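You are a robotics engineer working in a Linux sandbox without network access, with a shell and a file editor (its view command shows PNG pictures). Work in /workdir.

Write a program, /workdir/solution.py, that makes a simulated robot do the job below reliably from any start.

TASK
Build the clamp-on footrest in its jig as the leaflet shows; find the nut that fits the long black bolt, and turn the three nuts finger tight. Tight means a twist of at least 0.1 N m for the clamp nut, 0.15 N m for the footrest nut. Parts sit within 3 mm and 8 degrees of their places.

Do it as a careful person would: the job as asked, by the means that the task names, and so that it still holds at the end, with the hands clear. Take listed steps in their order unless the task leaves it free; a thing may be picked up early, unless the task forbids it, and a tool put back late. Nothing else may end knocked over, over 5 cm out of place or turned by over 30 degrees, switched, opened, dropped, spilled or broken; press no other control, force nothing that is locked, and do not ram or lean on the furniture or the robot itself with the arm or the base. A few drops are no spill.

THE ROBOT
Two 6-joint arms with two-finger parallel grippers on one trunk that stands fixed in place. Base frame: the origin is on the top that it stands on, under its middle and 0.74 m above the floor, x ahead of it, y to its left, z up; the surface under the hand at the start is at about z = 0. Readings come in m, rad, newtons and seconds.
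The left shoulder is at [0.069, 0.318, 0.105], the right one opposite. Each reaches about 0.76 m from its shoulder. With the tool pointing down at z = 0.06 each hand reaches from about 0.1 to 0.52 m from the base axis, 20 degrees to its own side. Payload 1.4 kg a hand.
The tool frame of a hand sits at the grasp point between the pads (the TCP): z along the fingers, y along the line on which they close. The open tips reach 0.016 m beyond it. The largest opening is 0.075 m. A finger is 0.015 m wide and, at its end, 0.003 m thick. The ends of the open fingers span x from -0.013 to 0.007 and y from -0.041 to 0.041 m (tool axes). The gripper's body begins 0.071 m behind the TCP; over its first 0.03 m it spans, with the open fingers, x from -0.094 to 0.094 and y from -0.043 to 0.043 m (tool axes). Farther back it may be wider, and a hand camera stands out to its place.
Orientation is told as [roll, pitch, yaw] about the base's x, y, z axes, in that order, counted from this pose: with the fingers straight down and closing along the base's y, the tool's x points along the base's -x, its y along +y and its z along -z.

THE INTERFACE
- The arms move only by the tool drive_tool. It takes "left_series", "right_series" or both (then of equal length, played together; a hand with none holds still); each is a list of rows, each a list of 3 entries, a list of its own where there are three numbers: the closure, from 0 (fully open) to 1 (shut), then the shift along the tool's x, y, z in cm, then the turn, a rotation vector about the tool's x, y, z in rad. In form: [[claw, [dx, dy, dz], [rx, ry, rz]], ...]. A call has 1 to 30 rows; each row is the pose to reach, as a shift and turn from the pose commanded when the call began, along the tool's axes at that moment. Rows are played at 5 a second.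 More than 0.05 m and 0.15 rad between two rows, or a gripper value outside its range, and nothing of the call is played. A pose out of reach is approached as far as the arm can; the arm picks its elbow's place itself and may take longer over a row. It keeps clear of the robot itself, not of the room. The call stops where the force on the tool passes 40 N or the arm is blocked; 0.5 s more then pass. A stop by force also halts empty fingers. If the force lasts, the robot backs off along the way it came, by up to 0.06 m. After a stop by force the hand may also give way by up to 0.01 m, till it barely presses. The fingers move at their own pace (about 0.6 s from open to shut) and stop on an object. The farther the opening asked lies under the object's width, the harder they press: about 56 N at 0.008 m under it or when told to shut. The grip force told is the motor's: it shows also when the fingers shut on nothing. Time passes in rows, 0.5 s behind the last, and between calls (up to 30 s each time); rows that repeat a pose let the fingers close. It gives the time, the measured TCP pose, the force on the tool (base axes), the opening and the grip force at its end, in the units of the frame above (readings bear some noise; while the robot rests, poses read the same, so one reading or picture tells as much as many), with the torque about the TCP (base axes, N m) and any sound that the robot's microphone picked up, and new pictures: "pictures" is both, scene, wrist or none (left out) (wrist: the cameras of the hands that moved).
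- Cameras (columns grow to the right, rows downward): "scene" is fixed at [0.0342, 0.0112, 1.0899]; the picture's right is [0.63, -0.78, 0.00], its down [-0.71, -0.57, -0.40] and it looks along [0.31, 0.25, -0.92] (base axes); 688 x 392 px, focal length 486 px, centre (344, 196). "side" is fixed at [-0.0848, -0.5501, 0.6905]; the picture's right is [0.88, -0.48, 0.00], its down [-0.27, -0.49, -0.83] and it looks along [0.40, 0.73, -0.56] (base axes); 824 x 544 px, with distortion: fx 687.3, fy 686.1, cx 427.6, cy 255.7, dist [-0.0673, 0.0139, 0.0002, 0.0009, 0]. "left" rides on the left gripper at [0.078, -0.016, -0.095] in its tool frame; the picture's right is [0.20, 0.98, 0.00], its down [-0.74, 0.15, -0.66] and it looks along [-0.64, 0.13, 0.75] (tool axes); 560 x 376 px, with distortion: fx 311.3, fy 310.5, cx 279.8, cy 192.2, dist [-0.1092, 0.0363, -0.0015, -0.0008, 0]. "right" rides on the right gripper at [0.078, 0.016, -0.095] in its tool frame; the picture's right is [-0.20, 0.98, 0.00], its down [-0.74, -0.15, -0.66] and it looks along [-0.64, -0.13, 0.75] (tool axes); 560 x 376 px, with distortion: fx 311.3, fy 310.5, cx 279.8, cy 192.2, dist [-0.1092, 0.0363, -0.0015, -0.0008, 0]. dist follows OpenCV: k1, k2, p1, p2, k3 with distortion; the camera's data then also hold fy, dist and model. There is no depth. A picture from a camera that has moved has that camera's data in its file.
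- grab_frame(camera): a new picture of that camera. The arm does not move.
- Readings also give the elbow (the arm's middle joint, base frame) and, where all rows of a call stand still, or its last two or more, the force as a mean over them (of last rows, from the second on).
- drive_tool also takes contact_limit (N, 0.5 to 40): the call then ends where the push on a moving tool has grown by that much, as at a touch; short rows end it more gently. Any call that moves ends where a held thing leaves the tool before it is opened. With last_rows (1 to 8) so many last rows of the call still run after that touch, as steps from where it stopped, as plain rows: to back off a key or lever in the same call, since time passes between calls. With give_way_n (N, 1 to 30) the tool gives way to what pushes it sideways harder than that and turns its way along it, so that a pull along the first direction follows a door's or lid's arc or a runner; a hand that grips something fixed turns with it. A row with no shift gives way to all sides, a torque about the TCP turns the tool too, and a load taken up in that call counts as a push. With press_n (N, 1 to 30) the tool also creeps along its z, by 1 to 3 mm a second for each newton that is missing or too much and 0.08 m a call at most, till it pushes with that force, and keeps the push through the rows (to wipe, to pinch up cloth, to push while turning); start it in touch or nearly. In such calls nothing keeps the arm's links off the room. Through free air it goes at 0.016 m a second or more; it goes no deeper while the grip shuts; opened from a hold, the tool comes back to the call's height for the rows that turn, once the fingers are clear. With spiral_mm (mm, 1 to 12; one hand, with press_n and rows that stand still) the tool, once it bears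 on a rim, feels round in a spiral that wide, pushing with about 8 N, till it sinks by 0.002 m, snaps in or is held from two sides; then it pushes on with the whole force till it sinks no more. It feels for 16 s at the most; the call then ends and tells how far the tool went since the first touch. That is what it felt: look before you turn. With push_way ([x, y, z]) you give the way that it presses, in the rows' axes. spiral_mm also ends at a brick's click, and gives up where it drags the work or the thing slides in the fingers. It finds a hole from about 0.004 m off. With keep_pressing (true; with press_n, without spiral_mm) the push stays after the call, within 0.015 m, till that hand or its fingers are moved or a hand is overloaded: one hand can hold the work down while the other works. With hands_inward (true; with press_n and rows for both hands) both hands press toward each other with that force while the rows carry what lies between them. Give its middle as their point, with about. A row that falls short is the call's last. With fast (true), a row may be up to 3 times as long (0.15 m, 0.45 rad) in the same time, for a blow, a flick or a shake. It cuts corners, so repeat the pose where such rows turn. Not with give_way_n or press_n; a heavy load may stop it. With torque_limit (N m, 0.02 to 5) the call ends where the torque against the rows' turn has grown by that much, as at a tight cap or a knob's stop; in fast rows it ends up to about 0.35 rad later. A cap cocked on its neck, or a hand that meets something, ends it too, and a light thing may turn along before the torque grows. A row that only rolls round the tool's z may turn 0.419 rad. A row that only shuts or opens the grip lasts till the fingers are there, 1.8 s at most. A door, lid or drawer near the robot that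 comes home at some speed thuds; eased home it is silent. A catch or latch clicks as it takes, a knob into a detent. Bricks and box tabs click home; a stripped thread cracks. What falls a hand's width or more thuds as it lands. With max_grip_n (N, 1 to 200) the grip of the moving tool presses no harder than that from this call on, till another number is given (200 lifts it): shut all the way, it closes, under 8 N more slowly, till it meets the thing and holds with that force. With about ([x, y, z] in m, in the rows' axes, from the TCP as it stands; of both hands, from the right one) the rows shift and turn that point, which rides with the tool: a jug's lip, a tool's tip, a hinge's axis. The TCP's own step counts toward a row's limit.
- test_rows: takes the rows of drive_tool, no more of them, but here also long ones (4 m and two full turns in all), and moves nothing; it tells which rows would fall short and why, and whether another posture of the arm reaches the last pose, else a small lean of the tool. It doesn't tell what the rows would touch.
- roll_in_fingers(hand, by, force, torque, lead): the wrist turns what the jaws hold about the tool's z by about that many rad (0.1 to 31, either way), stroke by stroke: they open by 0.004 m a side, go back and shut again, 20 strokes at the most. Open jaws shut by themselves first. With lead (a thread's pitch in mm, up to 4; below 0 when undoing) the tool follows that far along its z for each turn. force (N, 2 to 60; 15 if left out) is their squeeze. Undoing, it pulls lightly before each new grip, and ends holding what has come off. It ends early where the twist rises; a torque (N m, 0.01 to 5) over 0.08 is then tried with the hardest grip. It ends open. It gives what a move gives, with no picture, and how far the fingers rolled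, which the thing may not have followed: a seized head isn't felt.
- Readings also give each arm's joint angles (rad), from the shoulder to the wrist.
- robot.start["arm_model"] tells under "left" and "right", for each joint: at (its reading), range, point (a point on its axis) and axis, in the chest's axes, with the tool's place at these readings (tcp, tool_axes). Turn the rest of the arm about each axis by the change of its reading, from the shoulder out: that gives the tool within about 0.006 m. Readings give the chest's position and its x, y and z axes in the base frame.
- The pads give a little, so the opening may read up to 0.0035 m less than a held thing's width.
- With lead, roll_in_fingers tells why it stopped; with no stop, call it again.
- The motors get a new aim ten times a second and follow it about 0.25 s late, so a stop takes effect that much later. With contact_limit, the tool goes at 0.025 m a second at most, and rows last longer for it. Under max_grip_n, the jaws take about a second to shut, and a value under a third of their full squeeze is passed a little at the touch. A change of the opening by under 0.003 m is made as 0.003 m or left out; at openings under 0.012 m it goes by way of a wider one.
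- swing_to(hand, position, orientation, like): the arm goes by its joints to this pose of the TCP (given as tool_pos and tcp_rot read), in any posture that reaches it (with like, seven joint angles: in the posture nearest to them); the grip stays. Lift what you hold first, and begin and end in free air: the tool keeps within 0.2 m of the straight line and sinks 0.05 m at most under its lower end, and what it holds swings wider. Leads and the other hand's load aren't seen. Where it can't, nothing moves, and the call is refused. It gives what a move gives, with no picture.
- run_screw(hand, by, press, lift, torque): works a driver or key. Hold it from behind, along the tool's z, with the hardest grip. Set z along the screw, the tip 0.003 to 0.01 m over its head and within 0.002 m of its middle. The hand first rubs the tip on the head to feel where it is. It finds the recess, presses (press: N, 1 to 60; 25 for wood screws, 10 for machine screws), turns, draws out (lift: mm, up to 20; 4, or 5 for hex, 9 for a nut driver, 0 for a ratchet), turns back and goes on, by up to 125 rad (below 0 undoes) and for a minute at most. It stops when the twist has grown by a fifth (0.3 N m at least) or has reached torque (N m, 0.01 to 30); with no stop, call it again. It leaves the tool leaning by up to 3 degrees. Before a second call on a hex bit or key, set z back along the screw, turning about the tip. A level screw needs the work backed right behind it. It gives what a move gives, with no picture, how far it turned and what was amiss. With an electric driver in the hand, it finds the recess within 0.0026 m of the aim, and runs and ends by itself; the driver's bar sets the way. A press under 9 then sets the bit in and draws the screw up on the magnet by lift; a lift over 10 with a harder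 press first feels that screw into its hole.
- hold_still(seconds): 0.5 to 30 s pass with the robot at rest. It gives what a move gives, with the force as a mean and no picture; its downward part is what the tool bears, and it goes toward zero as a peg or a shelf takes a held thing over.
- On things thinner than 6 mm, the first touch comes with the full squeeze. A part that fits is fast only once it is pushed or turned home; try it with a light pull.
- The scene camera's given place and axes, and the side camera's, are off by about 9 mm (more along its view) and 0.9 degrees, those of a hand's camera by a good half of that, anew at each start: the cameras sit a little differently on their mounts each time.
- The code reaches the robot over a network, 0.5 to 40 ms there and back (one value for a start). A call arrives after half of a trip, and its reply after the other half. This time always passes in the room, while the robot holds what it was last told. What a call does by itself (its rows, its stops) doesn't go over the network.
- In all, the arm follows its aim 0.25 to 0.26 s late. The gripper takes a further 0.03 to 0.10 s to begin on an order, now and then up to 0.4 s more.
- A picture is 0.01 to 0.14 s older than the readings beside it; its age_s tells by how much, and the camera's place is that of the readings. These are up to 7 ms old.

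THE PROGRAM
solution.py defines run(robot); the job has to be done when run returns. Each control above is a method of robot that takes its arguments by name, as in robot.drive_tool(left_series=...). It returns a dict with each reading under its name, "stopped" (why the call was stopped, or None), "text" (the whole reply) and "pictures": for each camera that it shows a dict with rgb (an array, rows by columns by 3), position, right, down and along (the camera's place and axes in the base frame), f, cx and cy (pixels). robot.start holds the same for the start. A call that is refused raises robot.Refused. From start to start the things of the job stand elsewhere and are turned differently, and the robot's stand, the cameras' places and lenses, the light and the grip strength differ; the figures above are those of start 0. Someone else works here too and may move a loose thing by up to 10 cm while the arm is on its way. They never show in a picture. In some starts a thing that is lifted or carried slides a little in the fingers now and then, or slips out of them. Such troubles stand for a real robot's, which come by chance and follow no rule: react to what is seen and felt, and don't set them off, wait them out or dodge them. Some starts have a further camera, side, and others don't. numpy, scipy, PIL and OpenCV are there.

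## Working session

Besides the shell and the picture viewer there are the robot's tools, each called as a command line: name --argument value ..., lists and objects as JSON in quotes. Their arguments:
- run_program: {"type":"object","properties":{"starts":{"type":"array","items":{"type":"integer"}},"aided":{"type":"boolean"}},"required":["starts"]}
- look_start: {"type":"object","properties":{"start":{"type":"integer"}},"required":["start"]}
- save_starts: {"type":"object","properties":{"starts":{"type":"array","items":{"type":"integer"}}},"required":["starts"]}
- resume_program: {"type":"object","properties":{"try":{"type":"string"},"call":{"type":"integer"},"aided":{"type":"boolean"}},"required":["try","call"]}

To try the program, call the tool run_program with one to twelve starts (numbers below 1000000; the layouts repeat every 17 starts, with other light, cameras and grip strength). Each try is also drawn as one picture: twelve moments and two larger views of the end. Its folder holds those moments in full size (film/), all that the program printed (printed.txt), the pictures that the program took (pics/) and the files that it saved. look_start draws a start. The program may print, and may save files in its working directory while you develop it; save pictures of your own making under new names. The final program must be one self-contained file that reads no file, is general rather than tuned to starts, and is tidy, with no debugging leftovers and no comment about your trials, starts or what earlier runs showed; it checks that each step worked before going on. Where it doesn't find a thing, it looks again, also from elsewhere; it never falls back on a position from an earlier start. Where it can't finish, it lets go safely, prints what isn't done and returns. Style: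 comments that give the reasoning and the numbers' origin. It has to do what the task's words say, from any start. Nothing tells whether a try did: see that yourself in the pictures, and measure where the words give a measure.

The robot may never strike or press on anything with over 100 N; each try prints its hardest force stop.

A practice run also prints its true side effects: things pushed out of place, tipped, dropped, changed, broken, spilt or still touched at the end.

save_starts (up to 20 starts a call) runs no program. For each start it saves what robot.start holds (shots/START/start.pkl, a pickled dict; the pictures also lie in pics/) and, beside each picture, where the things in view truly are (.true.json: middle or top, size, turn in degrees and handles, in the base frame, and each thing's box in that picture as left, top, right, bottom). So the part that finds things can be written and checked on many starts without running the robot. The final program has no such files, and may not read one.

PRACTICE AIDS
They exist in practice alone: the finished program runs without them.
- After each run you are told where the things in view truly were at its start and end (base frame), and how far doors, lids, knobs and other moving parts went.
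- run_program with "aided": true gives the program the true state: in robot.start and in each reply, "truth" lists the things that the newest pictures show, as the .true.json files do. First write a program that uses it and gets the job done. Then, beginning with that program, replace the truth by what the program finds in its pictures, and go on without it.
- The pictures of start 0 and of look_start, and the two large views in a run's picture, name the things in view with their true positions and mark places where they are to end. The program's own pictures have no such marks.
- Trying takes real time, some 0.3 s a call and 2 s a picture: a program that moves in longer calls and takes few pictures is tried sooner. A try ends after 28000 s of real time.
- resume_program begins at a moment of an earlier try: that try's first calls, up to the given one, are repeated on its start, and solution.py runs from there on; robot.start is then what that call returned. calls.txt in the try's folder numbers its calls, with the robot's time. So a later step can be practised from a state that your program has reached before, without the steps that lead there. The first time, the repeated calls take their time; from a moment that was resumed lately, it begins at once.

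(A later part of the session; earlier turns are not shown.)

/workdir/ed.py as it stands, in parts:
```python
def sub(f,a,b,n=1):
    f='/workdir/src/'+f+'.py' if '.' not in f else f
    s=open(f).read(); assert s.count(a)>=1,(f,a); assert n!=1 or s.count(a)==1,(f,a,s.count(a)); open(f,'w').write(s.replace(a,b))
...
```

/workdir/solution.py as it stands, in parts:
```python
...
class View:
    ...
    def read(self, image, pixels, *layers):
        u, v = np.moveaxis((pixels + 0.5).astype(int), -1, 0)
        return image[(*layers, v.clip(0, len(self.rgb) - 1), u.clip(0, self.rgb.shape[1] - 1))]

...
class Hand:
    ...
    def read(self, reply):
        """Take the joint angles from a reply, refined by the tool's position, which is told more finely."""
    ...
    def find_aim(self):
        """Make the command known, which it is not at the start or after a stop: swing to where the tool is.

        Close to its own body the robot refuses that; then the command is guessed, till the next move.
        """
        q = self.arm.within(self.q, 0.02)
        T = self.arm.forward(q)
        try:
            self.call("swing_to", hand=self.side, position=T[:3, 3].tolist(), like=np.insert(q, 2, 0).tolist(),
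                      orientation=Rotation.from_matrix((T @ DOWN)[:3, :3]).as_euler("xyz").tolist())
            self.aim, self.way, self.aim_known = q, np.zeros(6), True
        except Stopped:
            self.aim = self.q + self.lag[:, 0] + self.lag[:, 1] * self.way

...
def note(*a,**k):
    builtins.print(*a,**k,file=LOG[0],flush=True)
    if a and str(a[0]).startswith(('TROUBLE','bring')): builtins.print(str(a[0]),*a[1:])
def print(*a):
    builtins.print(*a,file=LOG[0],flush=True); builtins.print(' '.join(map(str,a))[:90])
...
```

```bash
cd /workdir; cat src/j_work.py
```

```text
# ---------------------------------------------------------------------------------- handling parts

# Things of much the same size and colour are told apart by comparing how well each would fit.
RIVALS = {kind: group for group in (("washer", *SILVER_NUTS), ("clamp nut", "puck")) for kind in group}
LEAST_SCORE = 0.33                      # parts score 0.4 to 0.9 from near, and clutter up to 0.3
PARKED = np.array([-0.8, -0.3, 1.75, 1.2, PI / 2, 0])       # folded up, and turned to its own side


class Workshop:
    """The two hands, what they know of the table, and how they find, take and put down parts."""

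    def __init__(self, robot):
        self.robot = robot
        self.hands = [Hand(robot, side) for side in ("left", "right")]
        self.hand, self.helper = self.hands     # one builds; the other watches, and hands over what is out of reach
        self.hand.other, self.helper.other = self.helper, self.hand
        self.bench = Bench(self.hands)
        self.jig = None
        self.seated = []        # the parts in the jig
        self.spurned = []       # poses of the tool at which a grasp has failed
        self.failed = []        # and the kinds and places of the things that were to be grasped
        self.last_seen = {}     # for each kind, where to begin looking if it is gone
        self.ghosts = []        # things that were thought to be there, but did not show from near
        self.home = None        # the pose from which the held part was taken, if it may go back there
        self.lying = None       # and how it rested there
        self.bare = None        # points of the table with nothing near

    def park(self, hand):
        self.bench.travel(hand, PARKED, opening=OPEN)

    def jig_places(self):
        """Where the jig may be: as the scene camera shows it, then with the arm out of its way, then as the hand does."""
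        for _ in range(2):
            yield from jig_guesses([View(self.robot.grab_frame(camera="scene")["pictures"]["scene"])])
            self.park(self.hand)
        sweep = grid(np.arange(-1.5, 1.3, 0.45), [-0.2], [1.45], [1.3], [PI / 2], (-1, 1))
        yield from jig_guesses(views_from(self.bench, self.hand, sweep))

    def find_jig(self):
        """Find the jig and calibrate the building hand on it. Returns the views of it."""
        for guess in self.jig_places():
            try:
                views = jig_views(self.bench, self.hand, guess, 14)
                self.jig = Thing("jig", calibrate(self.hand, views, guess, False), JIG)
                return views
            except Trouble as trouble:
                print("Looking elsewhere for the jig:", trouble)
        raise Trouble("no jig is to be seen")

    def look_over_table(self):
        """Find the jig, the leaflets and the parts."""
        bench, hand = self.bench, self.hand
        self.park(self.helper)
        views = self.find_jig()
        bench.things, centre = [self.jig], self.jig.T[:3, 3]
        views += survey(bench, hand, hand.arm.base, 0.15, views)
        blots = Chart(bench, views, hand.arm.base, 0.17).peaks("bolt", resting("bolt"), [0], 1, self.known())
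        bench.things += [blot for blot in blots if blot.score > 0.35]
        note("near bolt", [(mm(t.centre), t.score) for t in bench.things[1:]])
        bench.lean = np.inf
        views += survey(bench, hand, centre, 0.42, views)
        chart = Chart(bench, views, centre, 0.45)
        bench.leaflets, bench.things = find_leaflets(chart, self.jig) or bench.leaflets, [self.jig]
        bench.things += find(chart, [*GRIPS, "clamp nut", "oversize nut", "undersize nut"], self.known())
        self.bare = chart.bare()

    def calibrate_helper(self):
        self.park(self.hand)
        calibrate(self.helper, jig_views(self.bench, self.helper, self.jig.T, 10), self.jig.T, True)
        self.park(self.helper)

    def known(self):
        return self.bench.fixed + self.bench.leaflets + self.bench.things

    def loose(self, kind):
        return [thing for thing in self.bench.things if thing.kind == kind and thing not in self.seated]

    def near(self, point, radius=0.1):
        return [thing for thing in self.bench.things if norm((thing.centre - point)[:2]) < radius + thing.shape.radius]

    def close_views(self, hand, point, count):
        return views_from(self.bench, hand, self.bench.postures_to_see(hand, point, count))

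    def suspects(self, kind):
        """What may be a loose thing of this kind: the known ones, then what shows round where it was, wider and wider."""
        hand, bench = self.hand, self.bench
        rivals = [thing for other in RIVALS.get(kind, ()) for thing in self.loose(other) if thing.rests and not thing.sure]
        yield from dict.fromkeys(sorted(self.loose(kind), key=self.failures) + rivals)
        centre, views = self.last_seen.get(kind, self.jig.T[:3, 3]) * (1, 1, 0), []
        for centre, radius in ((centre, 0.14), (centre, 0.28), (self.jig.T[:3, 3], 0.5)):
            views += self.close_views(hand, centre, 2)
            views += survey(bench, hand, centre, radius, views)
            # What has only been seen from afar may have been mistaken, and be what is sought.
            known = [thing for thing in self.known() if thing.sure or thing.rests is None or radius < 0.2]
            found = candidates(Chart(bench, views, centre, radius + 0.04), kind, known, True)
            for thing in found:
                thing.score -= 0.3 * sum(ghost.kind == kind and overlap(ghost, thing) for ghost in self.ghosts)
            found = sorted(found, key=lambda thing: -thing.score)[:3]
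            note("seek", kind, radius, len(views), [(mm(t.centre), round(float(t.score), 2)) for t in found])
            yield from (thing for thing in found if thing.score > 0.35)

    def failures(self, thing):
        """How many grasps have failed at a thing."""
        return sum(kind == thing.kind and norm(at - thing.centre) < 0.008 for kind, at in self.failed)

    def seek(self, kind):
        """A loose thing of this kind, seen from near. After two failed grasps at one, a better one is sought."""
        doubtful = None
        for suspect in self.suspects(kind):
            if suspect.kind == kind and suspect in self.bench.things:
                self.last_seen[kind] = suspect.centre
            thing = self.inspect(self.hand, suspect)
            if thing and thing.kind == kind:
                if self.failures(thing) != 2:
                    return thing
                doubtful = doubtful or thing
        if doubtful not in self.bench.things:
            raise Trouble(f"no {kind} is to be seen")
        return doubtful

    def inspect(self, hand, suspect):
        """Look at a loose thing from near. Returns what is there, with its pose measured, or None."""
        bench = self.bench
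        views = self.close_views(hand, suspect.centre, 3)
        if not views:
            views = survey(bench, hand, suspect.centre, 0.04, [])
        if suspect in bench.things:
            bench.things.remove(suspect)
        others = [other for other in self.near(suspect.centre) if other.rests is None or not overlap(other, suspect)]
        trials = [refine(kind, suspect.place, suspect.rests if kind == suspect.kind else
                         laid_out(kind) + fallen(kind) * int(tilt_of(suspect.rest) > 1), views, others)
                  for kind in RIVALS.get(suspect.kind, [suspect.kind])]
        thing = max(trials, key=lambda trial: trial.score)
        note("inspect", suspect.kind, len(views), np.round([t.score for t in trials], 2), thing.kind, mm(thing.T[:3, 3]), tilt_of(thing.T).round(2))
        if thing.score < LEAST_SCORE:
            self.ghosts.append(suspect)
            return None
        (thing.T,), _ = measure(views, [thing], [freedom(thing)], pivots=[pose(thing.centre)])
        if LOOKS[thing.kind][1] == PI / 3 and abs(thing.T[2, 2]) > 0.99:      # a hexagon's turn shows only faintly
            thing.T = max(thing.T @ about("z", np.arange(-PI / 6, PI / 6, PI / 48)),
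                          key=lambda T: agreement(Thing(thing.kind, T), views, others))
        thing.sure = True
        bench.things = [thing] + [other for other in bench.things
                                  if other.rests is None or not overlap(other, thing, 3 * MM if other.sure else 1 * MM)]
        if thing.kind in BLOCKS and thing.T[2, 3] > 0.002 and not self.loose(BLOCKS[thing.kind]):
            bench.things += filter(None, [find_block(thing, yaw_of(self.jig.T) + PI / 2, views, others)])
            note(" block", [(round(b.score, 2), mm((inv(self.jig.T) @ b.T)[:2, 3])) for b in self.loose(BLOCKS[thing.kind])])
        return thing

    @staticmethod
    def holds(thing):
        """The ways to take hold of a thing, the better first: the poses that it may be taken to have, and grips."""
        if tilt_of(thing.T) < 1:
            yield thing.T @ twins(thing.kind), grips(thing.kind)
        if not 0.2 < tilt_of(thing.T) < 1:      # between level fingers, a flat thing that leans would flip up
            yield thing.T[None], rough_grips(thing)

    def take(self, hand, thing, T, grip, width, lift=LIFT[-1]):
        """Take a thing, which is at the pose T (its own or a twin of that), and lift it."""
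        bench, opening = self.bench, width + 2 * GAP
        top = apply(T, thing.shape.corners)[:, 2].max() - (T @ grip)[2, 3] + TIP
        over = hand.solve(up(np.linspace(top + 0.018, 0.02, 8)) @ T @ grip)
        good = (hand.arm.room(over) > 0.03) & (bench.clearance(hand, over, opening) > 0.003)
        hand.grip(opening)
        try:
            bench.travel(hand, over[good.argmax() if good.any() else -1])
            part = self.grasp(hand, thing, T, grip, width)
        except Trouble:
            self.spurned.append(T @ grip)
            self.failed.append((thing.kind, thing.centre))
            self.let_go(hand, opening)
            raise
        bench.things.remove(thing)
        hand.held, hand.held_width = Thing(thing.kind, inv(hand.tool) @ part), hand.width
        hand.held.T[1, 3] -= hand.held.centre[1]         # closing has drawn it to the middle
        if thing.kind == "rubber":      # its grooves, 9 mm apart, show from so near
            hand.held.shape = rubber_shape(hand.width / MM, range(9, 64, 9))
        self.home = part if tilt_of(part) < 0.01 and thing not in self.seated else None
        self.lying = lying_of(thing)
        hand.rise(lift)
        self.look_at_held(hand)

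    def grasp(self, hand, thing, T, grip, width):
        """From just over a thing, go down and shut the fingers on it. Returns its pose."""
        # From here the camera shows how the fingers stand to it, whatever the arm's errors are.
        view, part = hand.look_close(), Thing(thing.kind, T)
        others = [other for other in self.near(thing.centre) if other is not thing]
        part.T, score = scan(part, [view], square(5 * MM, 0.5 * MM), others=others)
        note(" over", round(score, 2), mm((part.T - T)[:3, 3]))
        self.robot.note("over", view=view.T, part=(part.kind, part.T), T=T, tool=hand.tool, mount=hand.mount(), width=hand.width)
        if score > 0.6 * thing.score:
            part.T = locate(part, [view], [1 * MM, 1 * MM, 0, 0, 0, 0.03], (2, 2), others)
        elif self.failures(thing):      # it has been found here again, so it only shows badly from above
            part.T = T
        else:
            raise Trouble(f"the {thing.kind} has moved")
        grasp = part.T @ grip
        hand.glide(up(0.008) @ grasp)
        hand.settle(up(0.008) @ grasp, 1 * MM, tries=2)
        tips = min(apply(T, shape.corners)[:, 2].min() for shape, T in hand.screens(grasp)[:2])
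        if tips < 1.5 * MM:     # that is less than the arm's error, so the fingers feel for the table
            hand.glide(up(-3 * MM) @ grasp, 1.5 * MM, free=False)
        else:
            hand.glide(grasp, 2 * MM)
            hand.settle(grasp, 0.8 * MM, tries=3, free=False)
        note(" at", mm((hand.tool - grasp)[:3, 3]), mm(tips))
        if hand.tool[2, 3] > grasp[2, 3] - min(tips, 0) + 5 * MM:
            raise Trouble(f"something is in the fingers' way at the {thing.kind}")
        width -= 2 * abs(apply(inv(grip), thing.shape.centre[None])[0, 1])
        self.shut(hand, thing.kind, width)
        least, most = 0.6 * width - 1 * MM, width + 2.5 * MM
        if thing.kind == "footrest nut" and width < 20 * MM:
            # By its flats it reads 1 mm under its width, and the other silver nuts differ from it by 2.5 mm or more.
            least, most = width - 2.3 * MM, width + 1.2 * MM
        if not least < hand.width < most:
            raise Trouble(f"the fingers missed the {thing.kind}: they read {hand.width / MM:.1f} mm")
        return part.T

    @staticmethod
    def shut(hand, kind, width):
        """Shut the fingers on a part. Where they meet a nut's flange, they try again a little higher."""
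        hand.grip(0, SQUEEZE.get(kind, 200))
        for _ in range(2):
            if "nut" in kind and width + 2 * MM < hand.width < width + 8 * MM:
                note("  flange", hand.width)
                hand.grip(width + 2 * GAP)
                hand.glide(up(2 * MM) @ hand.tool, free=False)
                hand.grip(0)

    @staticmethod
    def still_held(hand):
        if hand.width < hand.held_width - 3 * MM:
            raise Trouble(f"the {hand.held.kind} has slipped out")

    def look_at_held(self, hand):
        """See whether the held part has slid down. More than that cannot be told from one picture."""
        self.still_held(hand)
        part, views = Thing(hand.held.kind, hand.tool @ hand.held.T, hand.held.shape), [hand.look_close()]
        near = scan(part, views, square(1 * MM, 0.5 * MM, np.arange(-4, 4.1, 0.5) * MM))
        far = scan(part, views, still_gripped(part, hand.tool, hand.width, square(1 * MM, 0.5 * MM, np.arange(-30, 0, 0.5) * MM)))
        note(" held %.2f %.2f" % (near[1], far[1]), mm((near[0] - part.T)[2, 3]), mm((far[0] - part.T)[2, 3]))
        if far[1] > near[1] + 0.05:
            hand.held.T = inv(hand.tool) @ far[0]

    def let_go(self, hand, opening, height=0.035):
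        hand.grip(opening)
        hand.held = None
        hand.rise(height)

    def put_downs(self, hand, kind, seat, lying, drops=(0, 4, 8, 14)):
        """Stacks of poses in which a part may be put on the bare table, with how it then rests; the handiest first.

        Best is upright, with a turn to the building arm like that in its seat, so that one grip serves for
        both; else it is put as it was lying. Where the fingertips reach below it, it is let go a little higher.
        """
        spots, chosen = np.c_[self.bare, np.full(len(self.bare), 0.005)], []
        room = SHAPES[kind].radius + 0.025
        for thing in self.known():
            spots = spots[thing.shape.distance(apply(inv(thing.T), spots), room + 0.01) > room]
        cost = sum((norm(spots[:, :2] - other.arm.base, axis=1) - 0.28) ** 2 for other in (hand, self.hand))
        cost += 0.1 * norm(spots - self.jig.T[:3, 3], axis=1) ** 2
        for _ in range(min(len(spots), 8)):
            chosen.append(spots[cost.argmin()] * (1, 1, 0))
            cost[norm(spots - chosen[-1], axis=1) < 0.05] += 1
        rests = righted(kind, lying)
        if tilt_of(lying) > 0.1:        # a part that leans on its block falls flat when it is put down so
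            rests.insert(len(rests) * int(tilt_of(lying) > 1), lying)
        for rest, drop, spread, spot in itertools.product(rests, drops, (0.45, PI), chosen):
            round_arm = [np.arctan2(*(point[:2] - self.hand.arm.base)[::-1]) for point in (spot, seat[:3, 3])]
            yaws = np.arange(0, 2 * PI, PI / 12)
            yaws = yaws[abs(wrap(yaws, LOOKS[kind][1] or PI / 12)) <= spread] + yaw_of(seat) + round_arm[0] - round_arm[1]
            yield pose(spot + (0, 0, drop * MM)) @ about("z", yaws) @ rest, rest

    def put_aside(self, hand, seat):
        """Put the held part down: back where it was, or else wherever that can be done."""
        kind, shape = hand.held.kind, SHAPES[hand.held.kind]
        home = [] if self.home is None else [(self.home[None], resting(kind))]
        # If it has slid or swung too far in the fingers for anything else, it goes down as it hangs now.
        hanging = resting(kind, pose(turn=turn_of(hand.tool @ hand.held.T)))
        for poses, rest in itertools.chain(home, self.put_downs(hand, kind, seat, self.lying),
                                           self.put_downs(hand, kind, seat, hanging, (0, 8, 16, 24, 32))):
            plan = plan_grip(self.bench, hand, (inv(hand.held.T)[None], np.full(1, hand.width), np.zeros(1)),
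                             [raised(poses, LIFT + 2 * MM)])
            if plan:
                break
        else:
            raise Trouble(f"there is no place to put the {kind} down")
        T = poses[plan[3][0]]
        note("put down", kind, mm(T[:3, 3]), tilt_of(T).round(2))
        self.bench.travel(hand, hand.solve(up(0.025) @ T @ inv(hand.held.T)))
        self.look_at_held(hand)
        hand.glide(up(0.006) @ T @ inv(hand.held.T), free=False)
        hand.glide(up(-0.001) @ T @ inv(hand.held.T), 2 * MM, free=False)
        thing = Thing(kind, pose((hand.tool @ hand.held.T - T)[:3, 3] * (1, 1, 0)) @ T)
        thing.rests = laid_out(kind) + fallen(kind) * ("nut" in kind or bool(tilt_of(T) > 0.1))
        thing.rest = min(thing.rests, key=lambda other: norm((other - rest)[2, :3]))
        self.bench.things.insert(0, thing)
        self.let_go(hand, hand.width + 2 * GAP, apply(T, shape.corners)[:, 2].max() - hand.tool[2, 3] + 0.035)

    def bring(self, hand, thing, seat):
        """Put a thing that cannot be taken straight to its seat where it can. Returns whether this hand could."""
        for here, choices in self.holds(thing):
            start = lifted(thing, here)
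            if plan_grip(self.bench, hand, choices, [start], self.spurned):
                for poses, _ in self.put_downs(hand, thing.kind, seat, lying_of(thing)):
                    plan = plan_grip(self.bench, hand, choices, [start, raised(poses, LIFT)], self.spurned)
                    if plan:
                        _, grip, width, (i, _) = plan
                        note("bring", hand.side, thing.kind, "%.2f" % plan[0], "lean %.2f" % tilt_of(here[i] @ grip @ DOWN))
                        self.take(hand, thing, here[i], grip, width)
                        self.home = None
                        self.put_aside(hand, seat)
                        return True
        return False

    def fetch(self, kind, ways):
        """Take a part so that it can go along one of these ways, which is returned; regrip it first if need be."""
        hand, helper = self.hand, self.helper
        for regrips in range(4):
            thing, plan = self.seek(kind), None
            here, choices = next(self.holds(thing))
            if tilt_of(thing.T) < 1 or kind == "U-bolt":    # what has fallen over is stood up first, if it can stand
                plan = plan_grip(self.bench, hand, choices, [lifted(thing, here), ways], self.spurned)
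            good = plan and (plan[0] < 2.5 or regrips or kind == "U-bolt")
            if not good and self.bring(hand, thing, ways[0, 0]):
                continue
            if plan:
                cost, grip, width, (i, k) = plan
                note(kind, "plan %.2f pitch %.1f" % (cost, -np.arctan2(-grip[2, 0], -grip[2, 2])), mm(grip[:3, 3]))
                self.take(hand, thing, here[i], grip, width)
                return ways[k]
            self.park(hand)
            thing = self.inspect(helper, thing)
            if not thing or not self.bring(helper, thing, ways[0, 0]):
                break
            self.park(helper)
        raise Trouble(f"the {kind} is out of reach")
```

```bash
cd /workdir; head -c 29000 src/k_job.py
```

```text
# ---------------------------------------------------------------------------------- the job

class Step:
    """A part's seat in the jig (y and z in mm, turn in degrees), what it goes onto, and the heights
    (mm, of its origin in the jig) at which it meets the top of that and has to be lined up."""

    def __init__(self, kind, y, z, yaw, *stops):
        self.kind, self.stops = kind, stops
        self.seat = pose((0, y * MM, z * MM)) @ about("z", np.radians(yaw))
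        self.thing = None       # the part, once it is in
        self.aim = None         # the pose that it was last meant to have there
        self.stuck = False      # whether it sits too high or aslant
        self.done = False


TRIES = 5
LEG_TOP, BOLT_TOP = 72.3, 151.5
# Nuts: the thread's pitch, how far they slide onto its tip, and the twist to stop at, which is twice
# what is asked: the torque's reading errs by up to 0.1 N m, and the pads give way at about 0.5 N m.
THREADS = {"clamp nut": (1.25 * MM, 3.1 * MM, 0.25), "footrest nut": (1.75 * MM, 4.4 * MM, 0.35)}
# Where to try a hole, from where the pictures show it: twice there, then on a ring round it.
POKES = np.vstack([np.zeros((2, 3)), ring(1.7, 0, n=7)[np.arange(7) * 3 % 7]]) * MM
TWISTS = np.array([0, 0, 0, 0, 0.25, -0.25, 0.5, 0.12, -0.12])      # and the bolt's head, in other turns


def leaflet_steps():
    return [Step("bolt", POST_Y, 46.5, 0, (54, None)),
            Step("U-bolt", U_Y, 11.3, 90, (31, None)),
            Step("tube", U_Y, 33.9, 0, (LEG_TOP + 8, "U-bolt")),
            Step("saddle", U_Y, 42, 90, (LEG_TOP, "U-bolt")),
            Step("bracket", 1, 56, -90, (BOLT_TOP, "bolt"), (LEG_TOP, "U-bolt")),
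            Step("clamp nut", U_Y - LEG, 62, 0, (LEG_TOP, "U-bolt")),
            Step("clamp nut", U_Y + LEG, 62, 0, (LEG_TOP, "U-bolt")),
            Step("rubber", POST_Y, 61.5, 0, (BOLT_TOP, "bolt")),
            Step("washer", POST_Y, 133.5, 0, (BOLT_TOP, "bolt")),
            Step("footrest nut", POST_Y, 136.5, 0, (BOLT_TOP, "bolt"))]


class Job(Workshop):

    def __init__(self, robot):
        super().__init__(robot)
        self.steps = leaflet_steps()

    def alike(self, step):
        return [other for other in self.steps if other.kind == step.kind]

    def part(self, kind):
        return next((thing for thing in self.seated if thing.kind == kind), None)

    def ways(self, step):
        """The ways into its seat, one for each turn that a part may have there."""
        seats = self.jig.T @ step.seat @ twins(step.kind)
        entry = step.stops[0][0] * MM - step.seat[2, 3]
        if step.kind not in THREADS:
            return raised(seats, np.r_[0, np.linspace(5 * MM, entry + 0.012, 5)])
        # A nut may have any turn, and there has to be room to start it by a sixth of a turn.
        seats = self.jig.T @ step.seat @ about("z", np.arange(0, 2 * PI, PI / 12)) @ up(entry - THREADS[step.kind][1])
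        return seats[:, None] @ np.concatenate([up([0, 0.005, 0.016]), about("z", [-PI / 6, -PI / 3])])

    def sight(self, onto=None, touching=False, guided=False):
        """Measure the held part, the tool and what the part goes onto against the jig, with both hands' cameras.

        guided: the part is already on its rods or in its socket, where it cannot swing.
        """
        hand, held, helper = self.hand, self.hand.held, self.helper
        self.still_held(hand)
        targets = [onto] if onto else []
        anchors = [thing for thing in [self.jig, *self.seated] if thing is not onto]
        doubts = [[0.5 * MM, 0.3 * MM, 0.5 * MM, 0.01, 0.01, 0.015]] + [[0.3 * MM] * 2 + [0] + [0.005] * 3] * len(targets)
        views = [hand.look_close(), helper.look()]
        believed = np.array([view.T for view in views])
        cameras = inv([hand.error, helper.error]) @ believed
        # The part is first taken to be where it was, and is only sought elsewhere if that fits worse than it did.
        for search in (False, True):
            views[0].T, views[1].T = cameras
            tool = cameras[0] @ inv(hand.mount())
            views[1].screens = hand.screens(inv(cameras[1]) @ tool)
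            part = Thing(held.kind, tool @ held.T, held.shape)
            if search:
                part.T = between_pads(part, views, tool, hand.width, anchors + targets, touching)
            poses, cameras = measure(views, [part, *targets], doubts, anchors, (6, 5, 4, 3, 2, 2)[2 * search:], part,
                                     [tool @ up(0.008)] + [thing.T for thing in targets])
            part.T, views[0].T, views[1].T = poses[0], *cameras
            score = scan(part, views, np.zeros((1, 3)))[1]
            if guided or 0 < held.score < score + 0.05:
                break
        before = held.T
        held.T, held.score = hand.mount() @ inv(cameras[0]) @ part.T, score
        if onto:
            onto.T = poses[1]
        hand.error, helper.error = believed @ inv(cameras)
        note(" sight %.2f" % held.score, "S" * int(search), mm((held.T - before)[:3, 3]), mm(turn_of(held.T @ inv(before))), "arm", mm((hand.error @ poses[0] - poses[0])[:3, 3]), mm((helper.error @ poses[0] - poses[0])[:3, 3]))
        self.robot.note("sight2", before=before, believed=believed, width=hand.width, score=held.score, onto=bool(onto), touching=touching, cameras=cameras, part=(part.kind, poses[0]), things=[(t.kind, t.T) for t in anchors + targets], mount=hand.mount())

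    def tool_for(self, T):
        """Where to send the tool, for the held part to get to T."""
        return self.hand.error @ T @ inv(self.hand.held.T)

    def install(self, step):
        """Take a part from the table to its seat; a nut only onto the tip of its thread."""
        hand, bench, kind = self.hand, self.bench, step.kind
        seat = self.lift_off(step) if step.thing else self.fetch(kind, self.ways(step))[0]
        hand.error = self.helper.error = np.eye(4)
        hover = step.stops[0][0] * MM + 0.012 - seat[2, 3]
        # It may slide down on the way, so it arrives as much higher as the arm allows.
        path = hand.solve(self.tool_for(up(np.r_[hover - 0.012, 0, hover + np.arange(0, 0.03, 0.005)]) @ seat))
        path = path[np.cumprod(hand.arm.room(path) > 0.02).astype(bool)]
        if len(path) < 3:
            raise Trouble(f"the {kind} has slid too far in the fingers")
        bench.travel(hand, path[-1])
        bench.travel(self.helper, bench.posture_to_watch(self.helper, hand, path[[0, 1, -1]]))
        step.aim = seat
        for k, (height, onto) in enumerate(step.stops):
            if k:       # on its way down the bolt it may catch where the thread meets the shank
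                self.lower(self.tool_for(self.lined_up(seat, (height + 9) * MM, self.part(onto))), 3 * MM, (0, 1, 2))
            seat = self.enter(seat, height * MM, self.part(onto), THREADS[kind][1] if kind in THREADS else 6 * MM)
        step.aim = self.start_nut(step) if kind in THREADS else self.push_home(seat)
        self.let_go(hand, hand.width + 2 * GAP, hover + 0.03)
        self.check(step)
        if not step.thing or step.stuck:
            raise Trouble(f"the {kind} is not in its seat")

    def lift_off(self, step):
        """Take a part that is stuck in the jig out again. Returns its seat."""
        thing, seat = step.thing, self.expected(step)
        lift = step.stops[0][0] * MM + 0.012 - thing.T[2, 3]
        ways = raised(thing.T @ twins(step.kind), np.r_[0, np.linspace(5 * MM, lift, 5)])
        plan = plan_grip(self.bench, self.hand, grips(step.kind), [ways], self.spurned)
        if not plan:
            raise Trouble(f"the {step.kind} is stuck where it cannot be gripped")
        _, grip, width, (i,) = plan
        try:
            self.take(self.hand, thing, ways[i, 0], grip, width, lift)
        finally:
            if self.hand.held:
                self.seated.remove(thing)
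                step.thing = None
        return seat @ twins(step.kind)[i]

    def push_home(self, seat):
        """Lower the held part to its seat, or as near as the fingers can follow it, and return its pose."""
        hand = self.hand
        for _ in range(2):
            goals = up(np.arange(0, 0.01, 1 * MM)) @ seat
            free = self.bench.clearance(hand, hand.solve(goals @ inv(hand.held.T))) > -0.5 * MM
            goal = goals[free.argmax()]
            self.lower(self.tool_for(goal), 2 * MM, (0, 1, 2))
            self.sight(guided=True)
            T = inv(hand.error) @ hand.tool @ hand.held.T
            note(" down", free.argmax(), mm((inv(seat) @ T)[:3, 3]), mm(turn_of(inv(seat) @ T)), hand.reply["left_force"])
            if T[2, 3] < goal[2, 3] + 3 * MM:
                return T
            hand.rise(3 * MM)       # pressing locks a part that is cocked on its rods
        if T[2, 3] > seat[2, 3] + 25 * MM:       # over less, it is left to slide home by itself
            raise Trouble(f"the {hand.held.kind} does not go down")
        return T

    def lined_up(self, seat, height, onto):
        """The pose in which a part, with its origin at this height, is in line with the top of what it goes onto."""
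        T = up(height - seat[2, 3]) @ seat
        if onto is None:
            return T
        meant = self.jig.T @ next(step.seat for step in self.steps if step.thing is onto)
        top = onto.T @ up(onto.shape.corners[:, 2].max())
        turn = 0 if onto.kind == "bolt" or self.part("bracket") else wrap(yaw_of(onto.T) - yaw_of(meant), PI)
        return pose(top[:3, 3] * (1, 1, 0)) @ about("z", turn) @ pose(-meant[:3, 3] * (1, 1, 0)) @ T

    def enter(self, meant, height, onto, depth):
        """Line the held part up just over this height, and lower it by the depth past there. Returns its seat.

        Where it meets a rim, it is lifted and tried a little aside: dragged, it would take the loose bolt along.
        """
        hand, slack = self.hand, min(3 * MM, depth - 1.3 * MM)
        hole = inv(meant) @ (*(onto.T if onto else meant)[:2, 3], meant[2, 3], 1)

        def tool_for(gap):
            return self.tool_for(pose(aside) @ self.lined_up(seat, height + gap, onto))

        def miss(gap):
            return ((tool_for(gap) - hand.tool) @ hand.held.T @ hole)[:3]

        self.sight(onto)
        for aside, twist in zip(POKES, TWISTS * (hand.held.kind == "bolt")):
            seat = meant @ about("z", twist)
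            # The joints stick and slip, so that a millimetre is about as near as they get.
            for gap, within in np.array([(9, 2.5), (3, 0.7), (3, 0.9), (3, 1.1), (3, 1.4)]) * MM:
                if norm(miss(gap) * (1, 1, 0.3 * (gap < 5 * MM))) > within:
                    hand.settle(tool_for(gap), 0.6 * within, (hand.held.T @ hole)[:3], 3)
                    self.sight(onto)
                    note("  miss", mm(miss(gap)))
            through = self.lower(tool_for(-depth), slack, (0, 1))
            self.sight(onto, touching=True)
            note("  in", through, mm(aside), mm(miss(-depth)))
            if through and -miss(-depth)[2] < slack + 1 * MM:
                return seat
            hand.rise(miss(6 * MM)[2] + 2 * MM)
        raise Trouble(f"the {hand.held.kind} does not go in")

    def lower(self, T, within, radii):
        """Lower the tool to T and press lightly; where the part catches, work it round in circles of these radii (mm).

        The arm gives by about 1.5 mm a newton, so the way is gone in pieces, to press with 10 N at most.
        """
        hand, start = self.hand, self.hand.tool
        off = inv(start) @ T
        pieces = int(norm(off[:3, 3]) / 0.014) + 1
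        for k in range(1, pieces + 1):
            goal = moved(start, np.r_[off[:3, 3], turn_of(off)] * k / pieces)
            slack = within if k == pieces else 4 * MM
            hand.glide(up(-1.5 * MM * (k == pieces)) @ goal, 2 * MM, free=False)
            for radius in radii:
                if hand.tool[2, 3] < goal[2, 3] + slack:
                    break
                note("  caught", mm((hand.tool - goal)[:3, 3]), radius, hand.reply["left_force"])
                press = max(hand.tool[2, 3] - 5 * MM, goal[2, 3] - 3 * MM) - goal[2, 3]
                a = np.linspace(0, 4 * PI, 21)[:-1]
                r = radius * MM * np.sin(a / 4) ** 0.5
                circles = pose(np.c_[r * np.cos(a), r * np.sin(a), np.full(len(a), press)])
                hand.follow(hand.solve(circles @ goal)[::1 if radius else 8], free=False)
                hand.glide(up(-1.5 * MM * (k == pieces)) @ goal, 2 * MM, free=False)
            if hand.tool[2, 3] > goal[2, 3] + slack:
                return False
        return True

    def expected(self, step):
        """Where a part in the jig should be: in its seat, turned as it was put in; a nut on its thread."""
        seats, T = self.jig.T @ step.seat @ twins(step.kind), step.thing.T if step.thing else step.aim
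        if step.kind in THREADS:
            return pose((*seats[0, :2, 3], T[2, 3])) @ about("z", yaw_of(T))
        return seats[norm(turn_of(inv(seats) @ T), axis=1).argmin()]

    def look_in_jig(self, step, count):
        """Look at a step's part from a few sides, and measure all that is in the jig, starting from where it should be."""
        thing, views = step.thing, self.close_views(self.hand, step.thing.centre, count)
        if not views:
            raise Trouble(f"the {step.kind} cannot be looked at")
        for other in self.steps:
            if other.thing:
                other.thing.T = self.expected(other)
        earlier = [other for other in self.seated if other is not thing]
        doubt = [1 * MM] * 3 + [0.015, 0.015, 0.03]
        _, cameras = measure(views, earlier, [doubt] * len(earlier), [self.jig], (6, 4, 3, 2))
        for view, T in zip(views, cameras):
            view.T = T
        heights = np.arange(step.seat[2, 3] - 3 * MM, step.stops[0][0] * MM + 2 * MM, 1 * MM) - thing.T[2, 3]
        turns = about("z", np.arange(-2, 3) * PI / 15) if LOOKS[step.kind][1] == PI / 3 else [np.eye(4)]
        thing.T, _ = scan(thing, views, square(3 * MM, 1 * MM, heights), turns, [self.jig, *earlier])
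        poses, cameras = measure(views, self.seated, [doubt] * len(self.seated), [self.jig], (3, 3, 2, 2))
        for item, T in zip([*self.seated, *views], [*poses, *cameras]):
            item.T = T
        thing.score = scan(thing, views, square(0.5 * MM, 0.5 * MM), others=[self.jig, *earlier])[1]
        if step.kind == "washer":       # the bare rubber has much the same edges, but is 0.9 dark against 0.2 to 0.5
            face = apply(thing.T, ring(11.5, 3) * MM)
            thing.score *= np.mean([view.read(colours(view)[..., DARK], view.project(face)) for view in views]) < 0.8
        self.robot.note("check", cameras=cameras, things=[(t.kind, t.T) for t in [self.jig, *self.seated]], kind=thing.kind)
        note(" seated %s %.2f" % (step.kind, thing.score), mm((inv(self.jig.T @ step.seat) @ thing.T)[:3, 3]), "tilt %.2f" % tilt_of(thing.T))

    def check(self, step):
        """Find out whether a step's part is in the jig, and whether it is down. Bad news takes a second, closer look."""
        self.park(self.helper)
        if not step.thing:
            step.thing = Thing(step.kind, self.expected(step))
            self.bench.things.append(step.thing)
            self.seated.append(step.thing)
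        thing, first = step.thing, step.thing.T
        for count in (3, 5):
            thing.T = first
            self.look_in_jig(step, count)
            high = thing.T[2, 3] - step.seat[2, 3] > 2.5 * MM or tilt_of(thing.T) > 0.07
            step.stuck = high and step.kind not in THREADS
            if thing.score > LEAST_SCORE and not step.stuck:
                return
        if thing.score < LEAST_SCORE:
            self.bench.things.remove(thing)
            self.seated.remove(thing)
            step.thing = None

    def start_nut(self, step):
        """Give the held nut its first turn, pressing it lightly onto the thread. Returns its pose."""
        hand = self.hand
        nut = hand.tool @ hand.held.T
        axis = pose(nut[:3, 3]) @ about("z", yaw_of(nut))
        path = hand.solve(up(-2 * MM) @ axis @ about("z", -np.arange(1, 19) * PI / 27) @ inv(hand.held.T))
        free = (hand.arm.room(path) > 0.02) & (self.bench.clearance(hand, path, hand.width + 2 * GAP) > 0)
        path = path[np.cumprod(free).astype(bool)]
        if len(path):
            hand.follow(path, free=False)
        note(" nut on", mm(inv(self.jig.T) @ inv(hand.error) @ nut[:, 3]), len(path))
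        place = (inv(hand.error) @ nut)[:3, 3] - (0, 0, THREADS[step.kind][0] * len(path) / 54)
        return pose(place) @ about("z", yaw_of(inv(hand.error) @ hand.tool @ hand.held.T))

    def strokes(self, step):
        """The grip with which a nut can be turned farthest at a time, its width, and the turns from and to."""
        hand, nut = self.hand, step.thing
        yaws, lowest = np.arange(0, 2 * PI, PI / 36), (self.jig.T @ step.seat)[2, 3]
        poses = up([min(lowest - nut.T[2, 3], 0), 0, 0.014])[:, None] @ pose(nut.T[:3, 3]) @ about("z", yaws)
        best = -np.inf,
        for grip, width, cost in zip(*grips(step.kind)):
            q = hand.solve(poses @ grip)
            free = (hand.arm.room(q) > 0.06).all(0)
            for level in q:
                free[free] = self.bench.clearance(hand, level[free], width + 2 * GAP, skip=[nut]) > 1 * MM
            runs, count = ndimage.label(np.tile(free, 2))
            for run in range(1, count + 1):
                first, last = np.flatnonzero(runs == run)[[0, -1]] * PI / 36
                merit = min(last - first, PI + 0.1) - 4 * cost
                if merit > best[0] and last - first > PI / 3 + 0.15:
                    trim = max(last - first - PI - 0.1, 0) / 2
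                    best = merit, grip, width, last - trim, first + trim
        if len(best) == 1:
            raise Trouble(f"there is no room to turn the {step.kind}")
        note(" strokes pitch %.1f" % -np.arctan2(-best[1][2, 0], -best[1][2, 2]), np.round(best[3:], 2))
        return best[1:]

    def turn_nut(self, step, most):
        """Turn a nut down by up to so many radians. Returns how far it went, and whether it is tight."""
        hand, nut = self.hand, step.thing
        pitch, _, twist = THREADS[step.kind]
        grip, width, high, low = self.strokes(step)
        opening, turned, tight, error = width + 2 * GAP, 0, False, None

        def tool_for(yaw, rise=0):
            return pose(nut.T[:3, 3] + np.outer(rise, (0, 0, 1))) @ about("z", yaw) @ grip

        while turned < most - 0.05 and not tight:
            start = high - (high - yaw_of(nut.T)) % (PI / 3)        # the fingers meet two flats
            hand.grip(opening)
            if error is None:
                self.bench.travel(hand, hand.solve(tool_for(start, 0.014)[0]))
                view = hand.look_close()
                _, (camera,) = measure([view], [], [], [self.jig, *self.seated])
                error = view.T @ inv(camera)
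                hand.glide(error @ tool_for(start)[0], 3 * MM)
            else:
                now = start - (start - end) % (2 * PI)
                hand.follow(hand.solve(error @ tool_for(np.linspace(now, start, int((start - now) / 0.12) + 2)[1:])))
            hand.settle(error @ tool_for(start)[0], 1.2 * MM, tries=2)
            self.shut(hand, step.kind, width)
            if hand.width < width - 4 * MM:
                raise Trouble(f"the {step.kind} is not on its thread")
            w0 = hand.width
            yaws = np.linspace(start, max(low, start - most + turned), 30)
            yaws = np.linspace(start, yaws[-1], int((start - yaws[-1]) / 0.1) + 2)[1:]
            try:
                hand.follow(hand.solve(error @ tool_for(yaws, (yaws - start) * pitch / (2 * PI) - 0.5 * MM)),
                            free=False, torque_limit=twist)
            except Stopped as stop:
                note(stop)
                tight = True
            end = start - wrap(start - yaw_of(inv(error) @ hand.tool @ inv(grip)) - 2) - 2
            turned += start - end
            nut.T = pose(nut.T[:3, 3] - (0, 0, (start - end) * pitch / (2 * PI))) @ about("z", end)
            note("  T %.2f z%.1f w%.1f/%.1f m%.2f" % (start - end, nut.T[2, 3] * 1000, w0 * 1000, hand.width * 1000, hand.reply["left_moment"][2]), end="")
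        self.let_go(hand, opening, 0.03)
        note("")
        return turned, tight

    def tighten(self, steps):
        """Run nuts down to their seats, and then tighten them by turns, so that the clamp stays level."""
        def above(step):
            return step.thing.T[2, 3] - step.seat[2, 3]

        def check(step):
            self.check(step)
            if not step.thing:
                raise Trouble(f"the {step.kind} is not on its thread")

        for step in steps:
            self.turn_nut(step, 2 * PI * above(step) / THREADS[step.kind][0] - PI)
            check(step)
        settled = 0
        for step in steps * 8:
            turned, tight = self.turn_nut(step, 2 * PI)
            settled = settled + 1 if tight and turned < 0.5 else int(tight)
            if settled >= 2:
                break
            if above(step) < -2 * MM:
                check(step)
        else:
            raise Trouble(f"the {step.kind} does not get tight")
        for step in steps:
            check(step)
            if above(step) > 2.5 * MM:
                raise Trouble(f"the {step.kind} binds before it is down")

    def advance(self, step):
        """Get a step done from wherever it stands. Like nuts are tightened when the last of them is on."""
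        alike = self.alike(step)
        for other in alike[:alike.index(step) + 1]:
            if not other.thing or other.stuck:
                self.install(other)
        self.hand.floor = 0.09          # with the bolt in its place, the rubber is the tallest loose part
        if step is alike[-1]:
            if step.kind in THREADS:
                self.tighten(alike)
            for other in alike:
                other.done = True

    def recover(self, step):
        """Get the hands empty and into free air, and see what has become of the step's part."""
        self.free_hands(step)
        for other in self.alike(step):
            if other.aim is not None:       # what slips out over its seat may well fall into it
                self.check(other)

    def free_hands(self, step):
        if not self.helper.held and self.bench.lowest(self.helper, self.helper.q[None])[0] > 0.08:
            self.park(self.helper)
        for hand in self.hands:
            if hand.held:
                hand.grip(0, SQUEEZE.get(hand.held.kind, 200))
                if hand.width < hand.held_width - 3 * MM:
                    self.last_seen[hand.held.kind] = hand.tool[:3, 3]
                    note("TROUBLE dropped at", mm(hand.tool[:3, 3]))
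                    self.let_go(hand, hand.held_width + 2 * GAP, 0.02)
            if hand.held:
                hand.rise(0.11 if norm((hand.tool - self.jig.T)[:2, 3]) < 0.1 else 0.02)
                self.put_aside(hand, self.jig.T @ step.seat)
                for other in self.alike(step):
                    other.aim = other.thing and other.aim
            elif self.bench.clearance(hand, hand.q, floor=0.06)[0] < 0.008:
                self.let_go(hand, hand.width + 2 * GAP * (hand.opening == 0))
        self.park(self.helper)

    def attempt(self, action, recover):
        """Do something, and try again after trouble."""
        for tries in range(TRIES):
            try:
                if tries:
                    recover()
                return action()
            except Trouble as trouble:
                print("Trouble:", trouble)
        raise Trouble(f"given up after {TRIES} tries")

    def set_up(self):
        for action in (self.look_over_table, self.calibrate_helper):
            self.attempt(action, lambda: [hand.rise(0.02) for hand in self.hands])

    def do(self, step):
        self.attempt(lambda: self.advance(step), lambda: self.recover(step))

    def withdraw(self):
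        """End with the hands empty and clear of the work."""
        step = next((step for step in self.steps if not step.done), self.steps[-1])
        try:
            self.attempt(lambda: (self.free_hands(step), self.park(self.hand)),
                         lambda: [hand.rise(0.02) for hand in self.hands])
        except Trouble:
            for hand in self.hands:
                if hand.held:
                    print(f"The {hand.side} hand keeps hold of the {hand.held.kind}: it cannot be put down safely.")


def run(robot):
    job = Job(robot)
    try:
        job.set_up()
        for step in job.steps:
            job.do(step)
    except Exception as error:      # whatever it is, the hands have to be got clear
        print("Stopped:", error)
    job.withdraw()
    left = [step.kind for step in job.steps if not step.done]
    print("Not done: " + ", ".join(left) if left else "The footrest is built, and its three nuts are tight.")
```

```bash
cd /workdir; cat build.py; cat ed.py; cat src/a_geom.py | head -50; cat > final.py <<'EOF'
"""writes the self-contained solution.py: src without the notes"""
import ast,glob,re,sys
text=''.join(open(f).read() for f in sorted(glob.glob('src/*.py')))
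lines=text.split('\n'); drop=set()
for n in ast.walk(ast.parse(text)):
    if isinstance(n,ast.Expr) and isinstance(n.value,ast.Call):
        f=n.value.func
        if (isinstance(f,ast.Name) and f.id=='note') or (isinstance(f,ast.Attribute) and f.attr=='note'):
            drop|=set(range(n.lineno-1,n.end_lineno))
drop|={i for i,l in enumerate(lines) if l.rstrip().endswith('# DEV')}
out='\n'.join(l for i,l in enumerate(lines) if i not in drop)
tree=ast.parse(out)
assert not re.search(r'\b(note|mm)\(',out),re.findall(r'.*\b(?:note|mm)\(.*',out)
for fn in ast.walk(tree):
    if isinstance(fn,ast.FunctionDef):
        st={n.id for n in ast.walk(fn) if isinstance(n,ast.Name) and isinstance(n.ctx,ast.Store)}|{a.arg for a in fn.args.args}|{h.name for h in ast.walk(fn) if isinstance(h,ast.ExceptHandler) and h.name}
        ld={n.id for n in ast.walk(fn) if isinstance(n,ast.Name) and isinstance(n.ctx,ast.Load)}
        u=st-ld-{'_','self'}
        if u: print('unused in',fn.name,u)
names=[n.name for n in ast.walk(tree) if isinstance(n,(ast.FunctionDef,ast.ClassDef))]+[t.id for n in tree.body if isinstance(n,ast.Assign) for x in n.targets for t in ast.walk(x) if isinstance(t,ast.Name)]
for n in names:
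    if len(re.findall(r'\b'+n+r'\b',out))<2 and not n.startswith('__'): print('never used:',n)
for i,l in enumerate(out.split('\n')):
    if len(l)>130: print('long',i+1,len(l))
open(sys.argv[1] if len(sys.argv)>1 else 'solution.py','w').write(out); print(out.count('\n'),'lines')
EOF
cat > e.py <<'EOF'
from ed import *
sub('k_job','''        before = held.T
''','''        before = held.T  # DEV
''')
sub('k_job','''            w0 = hand.width
''','''            w0 = hand.width  # DEV
''')
sub('k_job','''            except Stopped as stop:
                note(stop)
''','''            except Stopped:
''')
EOF
python3 e.py; python3 final.py /tmp/f.py
```

```text
"""python3 build.py [extra files]: concatenates src/*.py (and dev files) into solution.py"""
import sys,glob
src=''.join(open(f).read() for f in sorted(glob.glob('/workdir/src/*.py')))
open('/workdir/lib.py','w').write(src)
open('/workdir/solution.py','w').write(src+''.join(open(f).read() for f in sys.argv[1:]))
def sub(f,a,b,n=1):
    f='/workdir/src/'+f+'.py' if '.' not in f else f
    s=open(f).read(); assert s.count(a)>=1,(f,a); assert n!=1 or s.count(a)==1,(f,a,s.count(a)); open(f,'w').write(s.replace(a,b))
def between(f,a,b,new):
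    f='/workdir/src/'+f+'.py'
    s=open(f).read(); i=s.index(a); j=s.index(b,i) if b else len(s); open(f,'w').write(s[:i]+new+s[j:])
"""Builds the clamp-on footrest in its jig.

The arm's readings are several degrees off, and the parts fit within half a millimetre. So the
program first calibrates the arm and its camera on the jig, and from then on measures everything
by fitting models of the parts to the edges in the hand camera's pictures: the part on the table
before each grasp, and the held part together with its seat before each insertion.

Poses are 4 x 4 matrices in the base frame, in metres. Shapes are given in millimetres.
"""
import copy
import functools
import itertools

import cv2
import numpy as np
from scipy import ndimage
from scipy.spatial import ConvexHull
from scipy.spatial.transform import Rotation

MM = 1e-3
PI = np.pi
norm = np.linalg.norm
inv = np.linalg.inv


class Trouble(Exception):
    """A step did not work out; it may be tried again."""


class Stopped(Trouble):
    """The robot refused a move, or ended it early."""


# ---------------------------------------------------------------------------------- geometry

def pose(shift=(0, 0, 0), turn=(0, 0, 0)):
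    """The pose with this origin and rotation vector; either may be a stack."""
    shift, turn = np.broadcast_arrays(np.asarray(shift, float), np.asarray(turn, float))
    T = np.zeros(shift.shape[:-1] + (4, 4))
    T[..., :3, :3] = Rotation.from_rotvec(turn.reshape(-1, 3).copy()).as_matrix().reshape(T.shape[:-2] + (3, 3))
    T[..., :3, 3] = shift
    T[..., 3, 3] = 1
    return T


def about(axis, angle):
    return pose(turn=np.multiply.outer(angle, np.eye(3)["xyz".index(axis)]))


def up(height):
unused in fetch {'cost'}
never used: on_level
long 1117 132
long 1686 136
2518 lines
```

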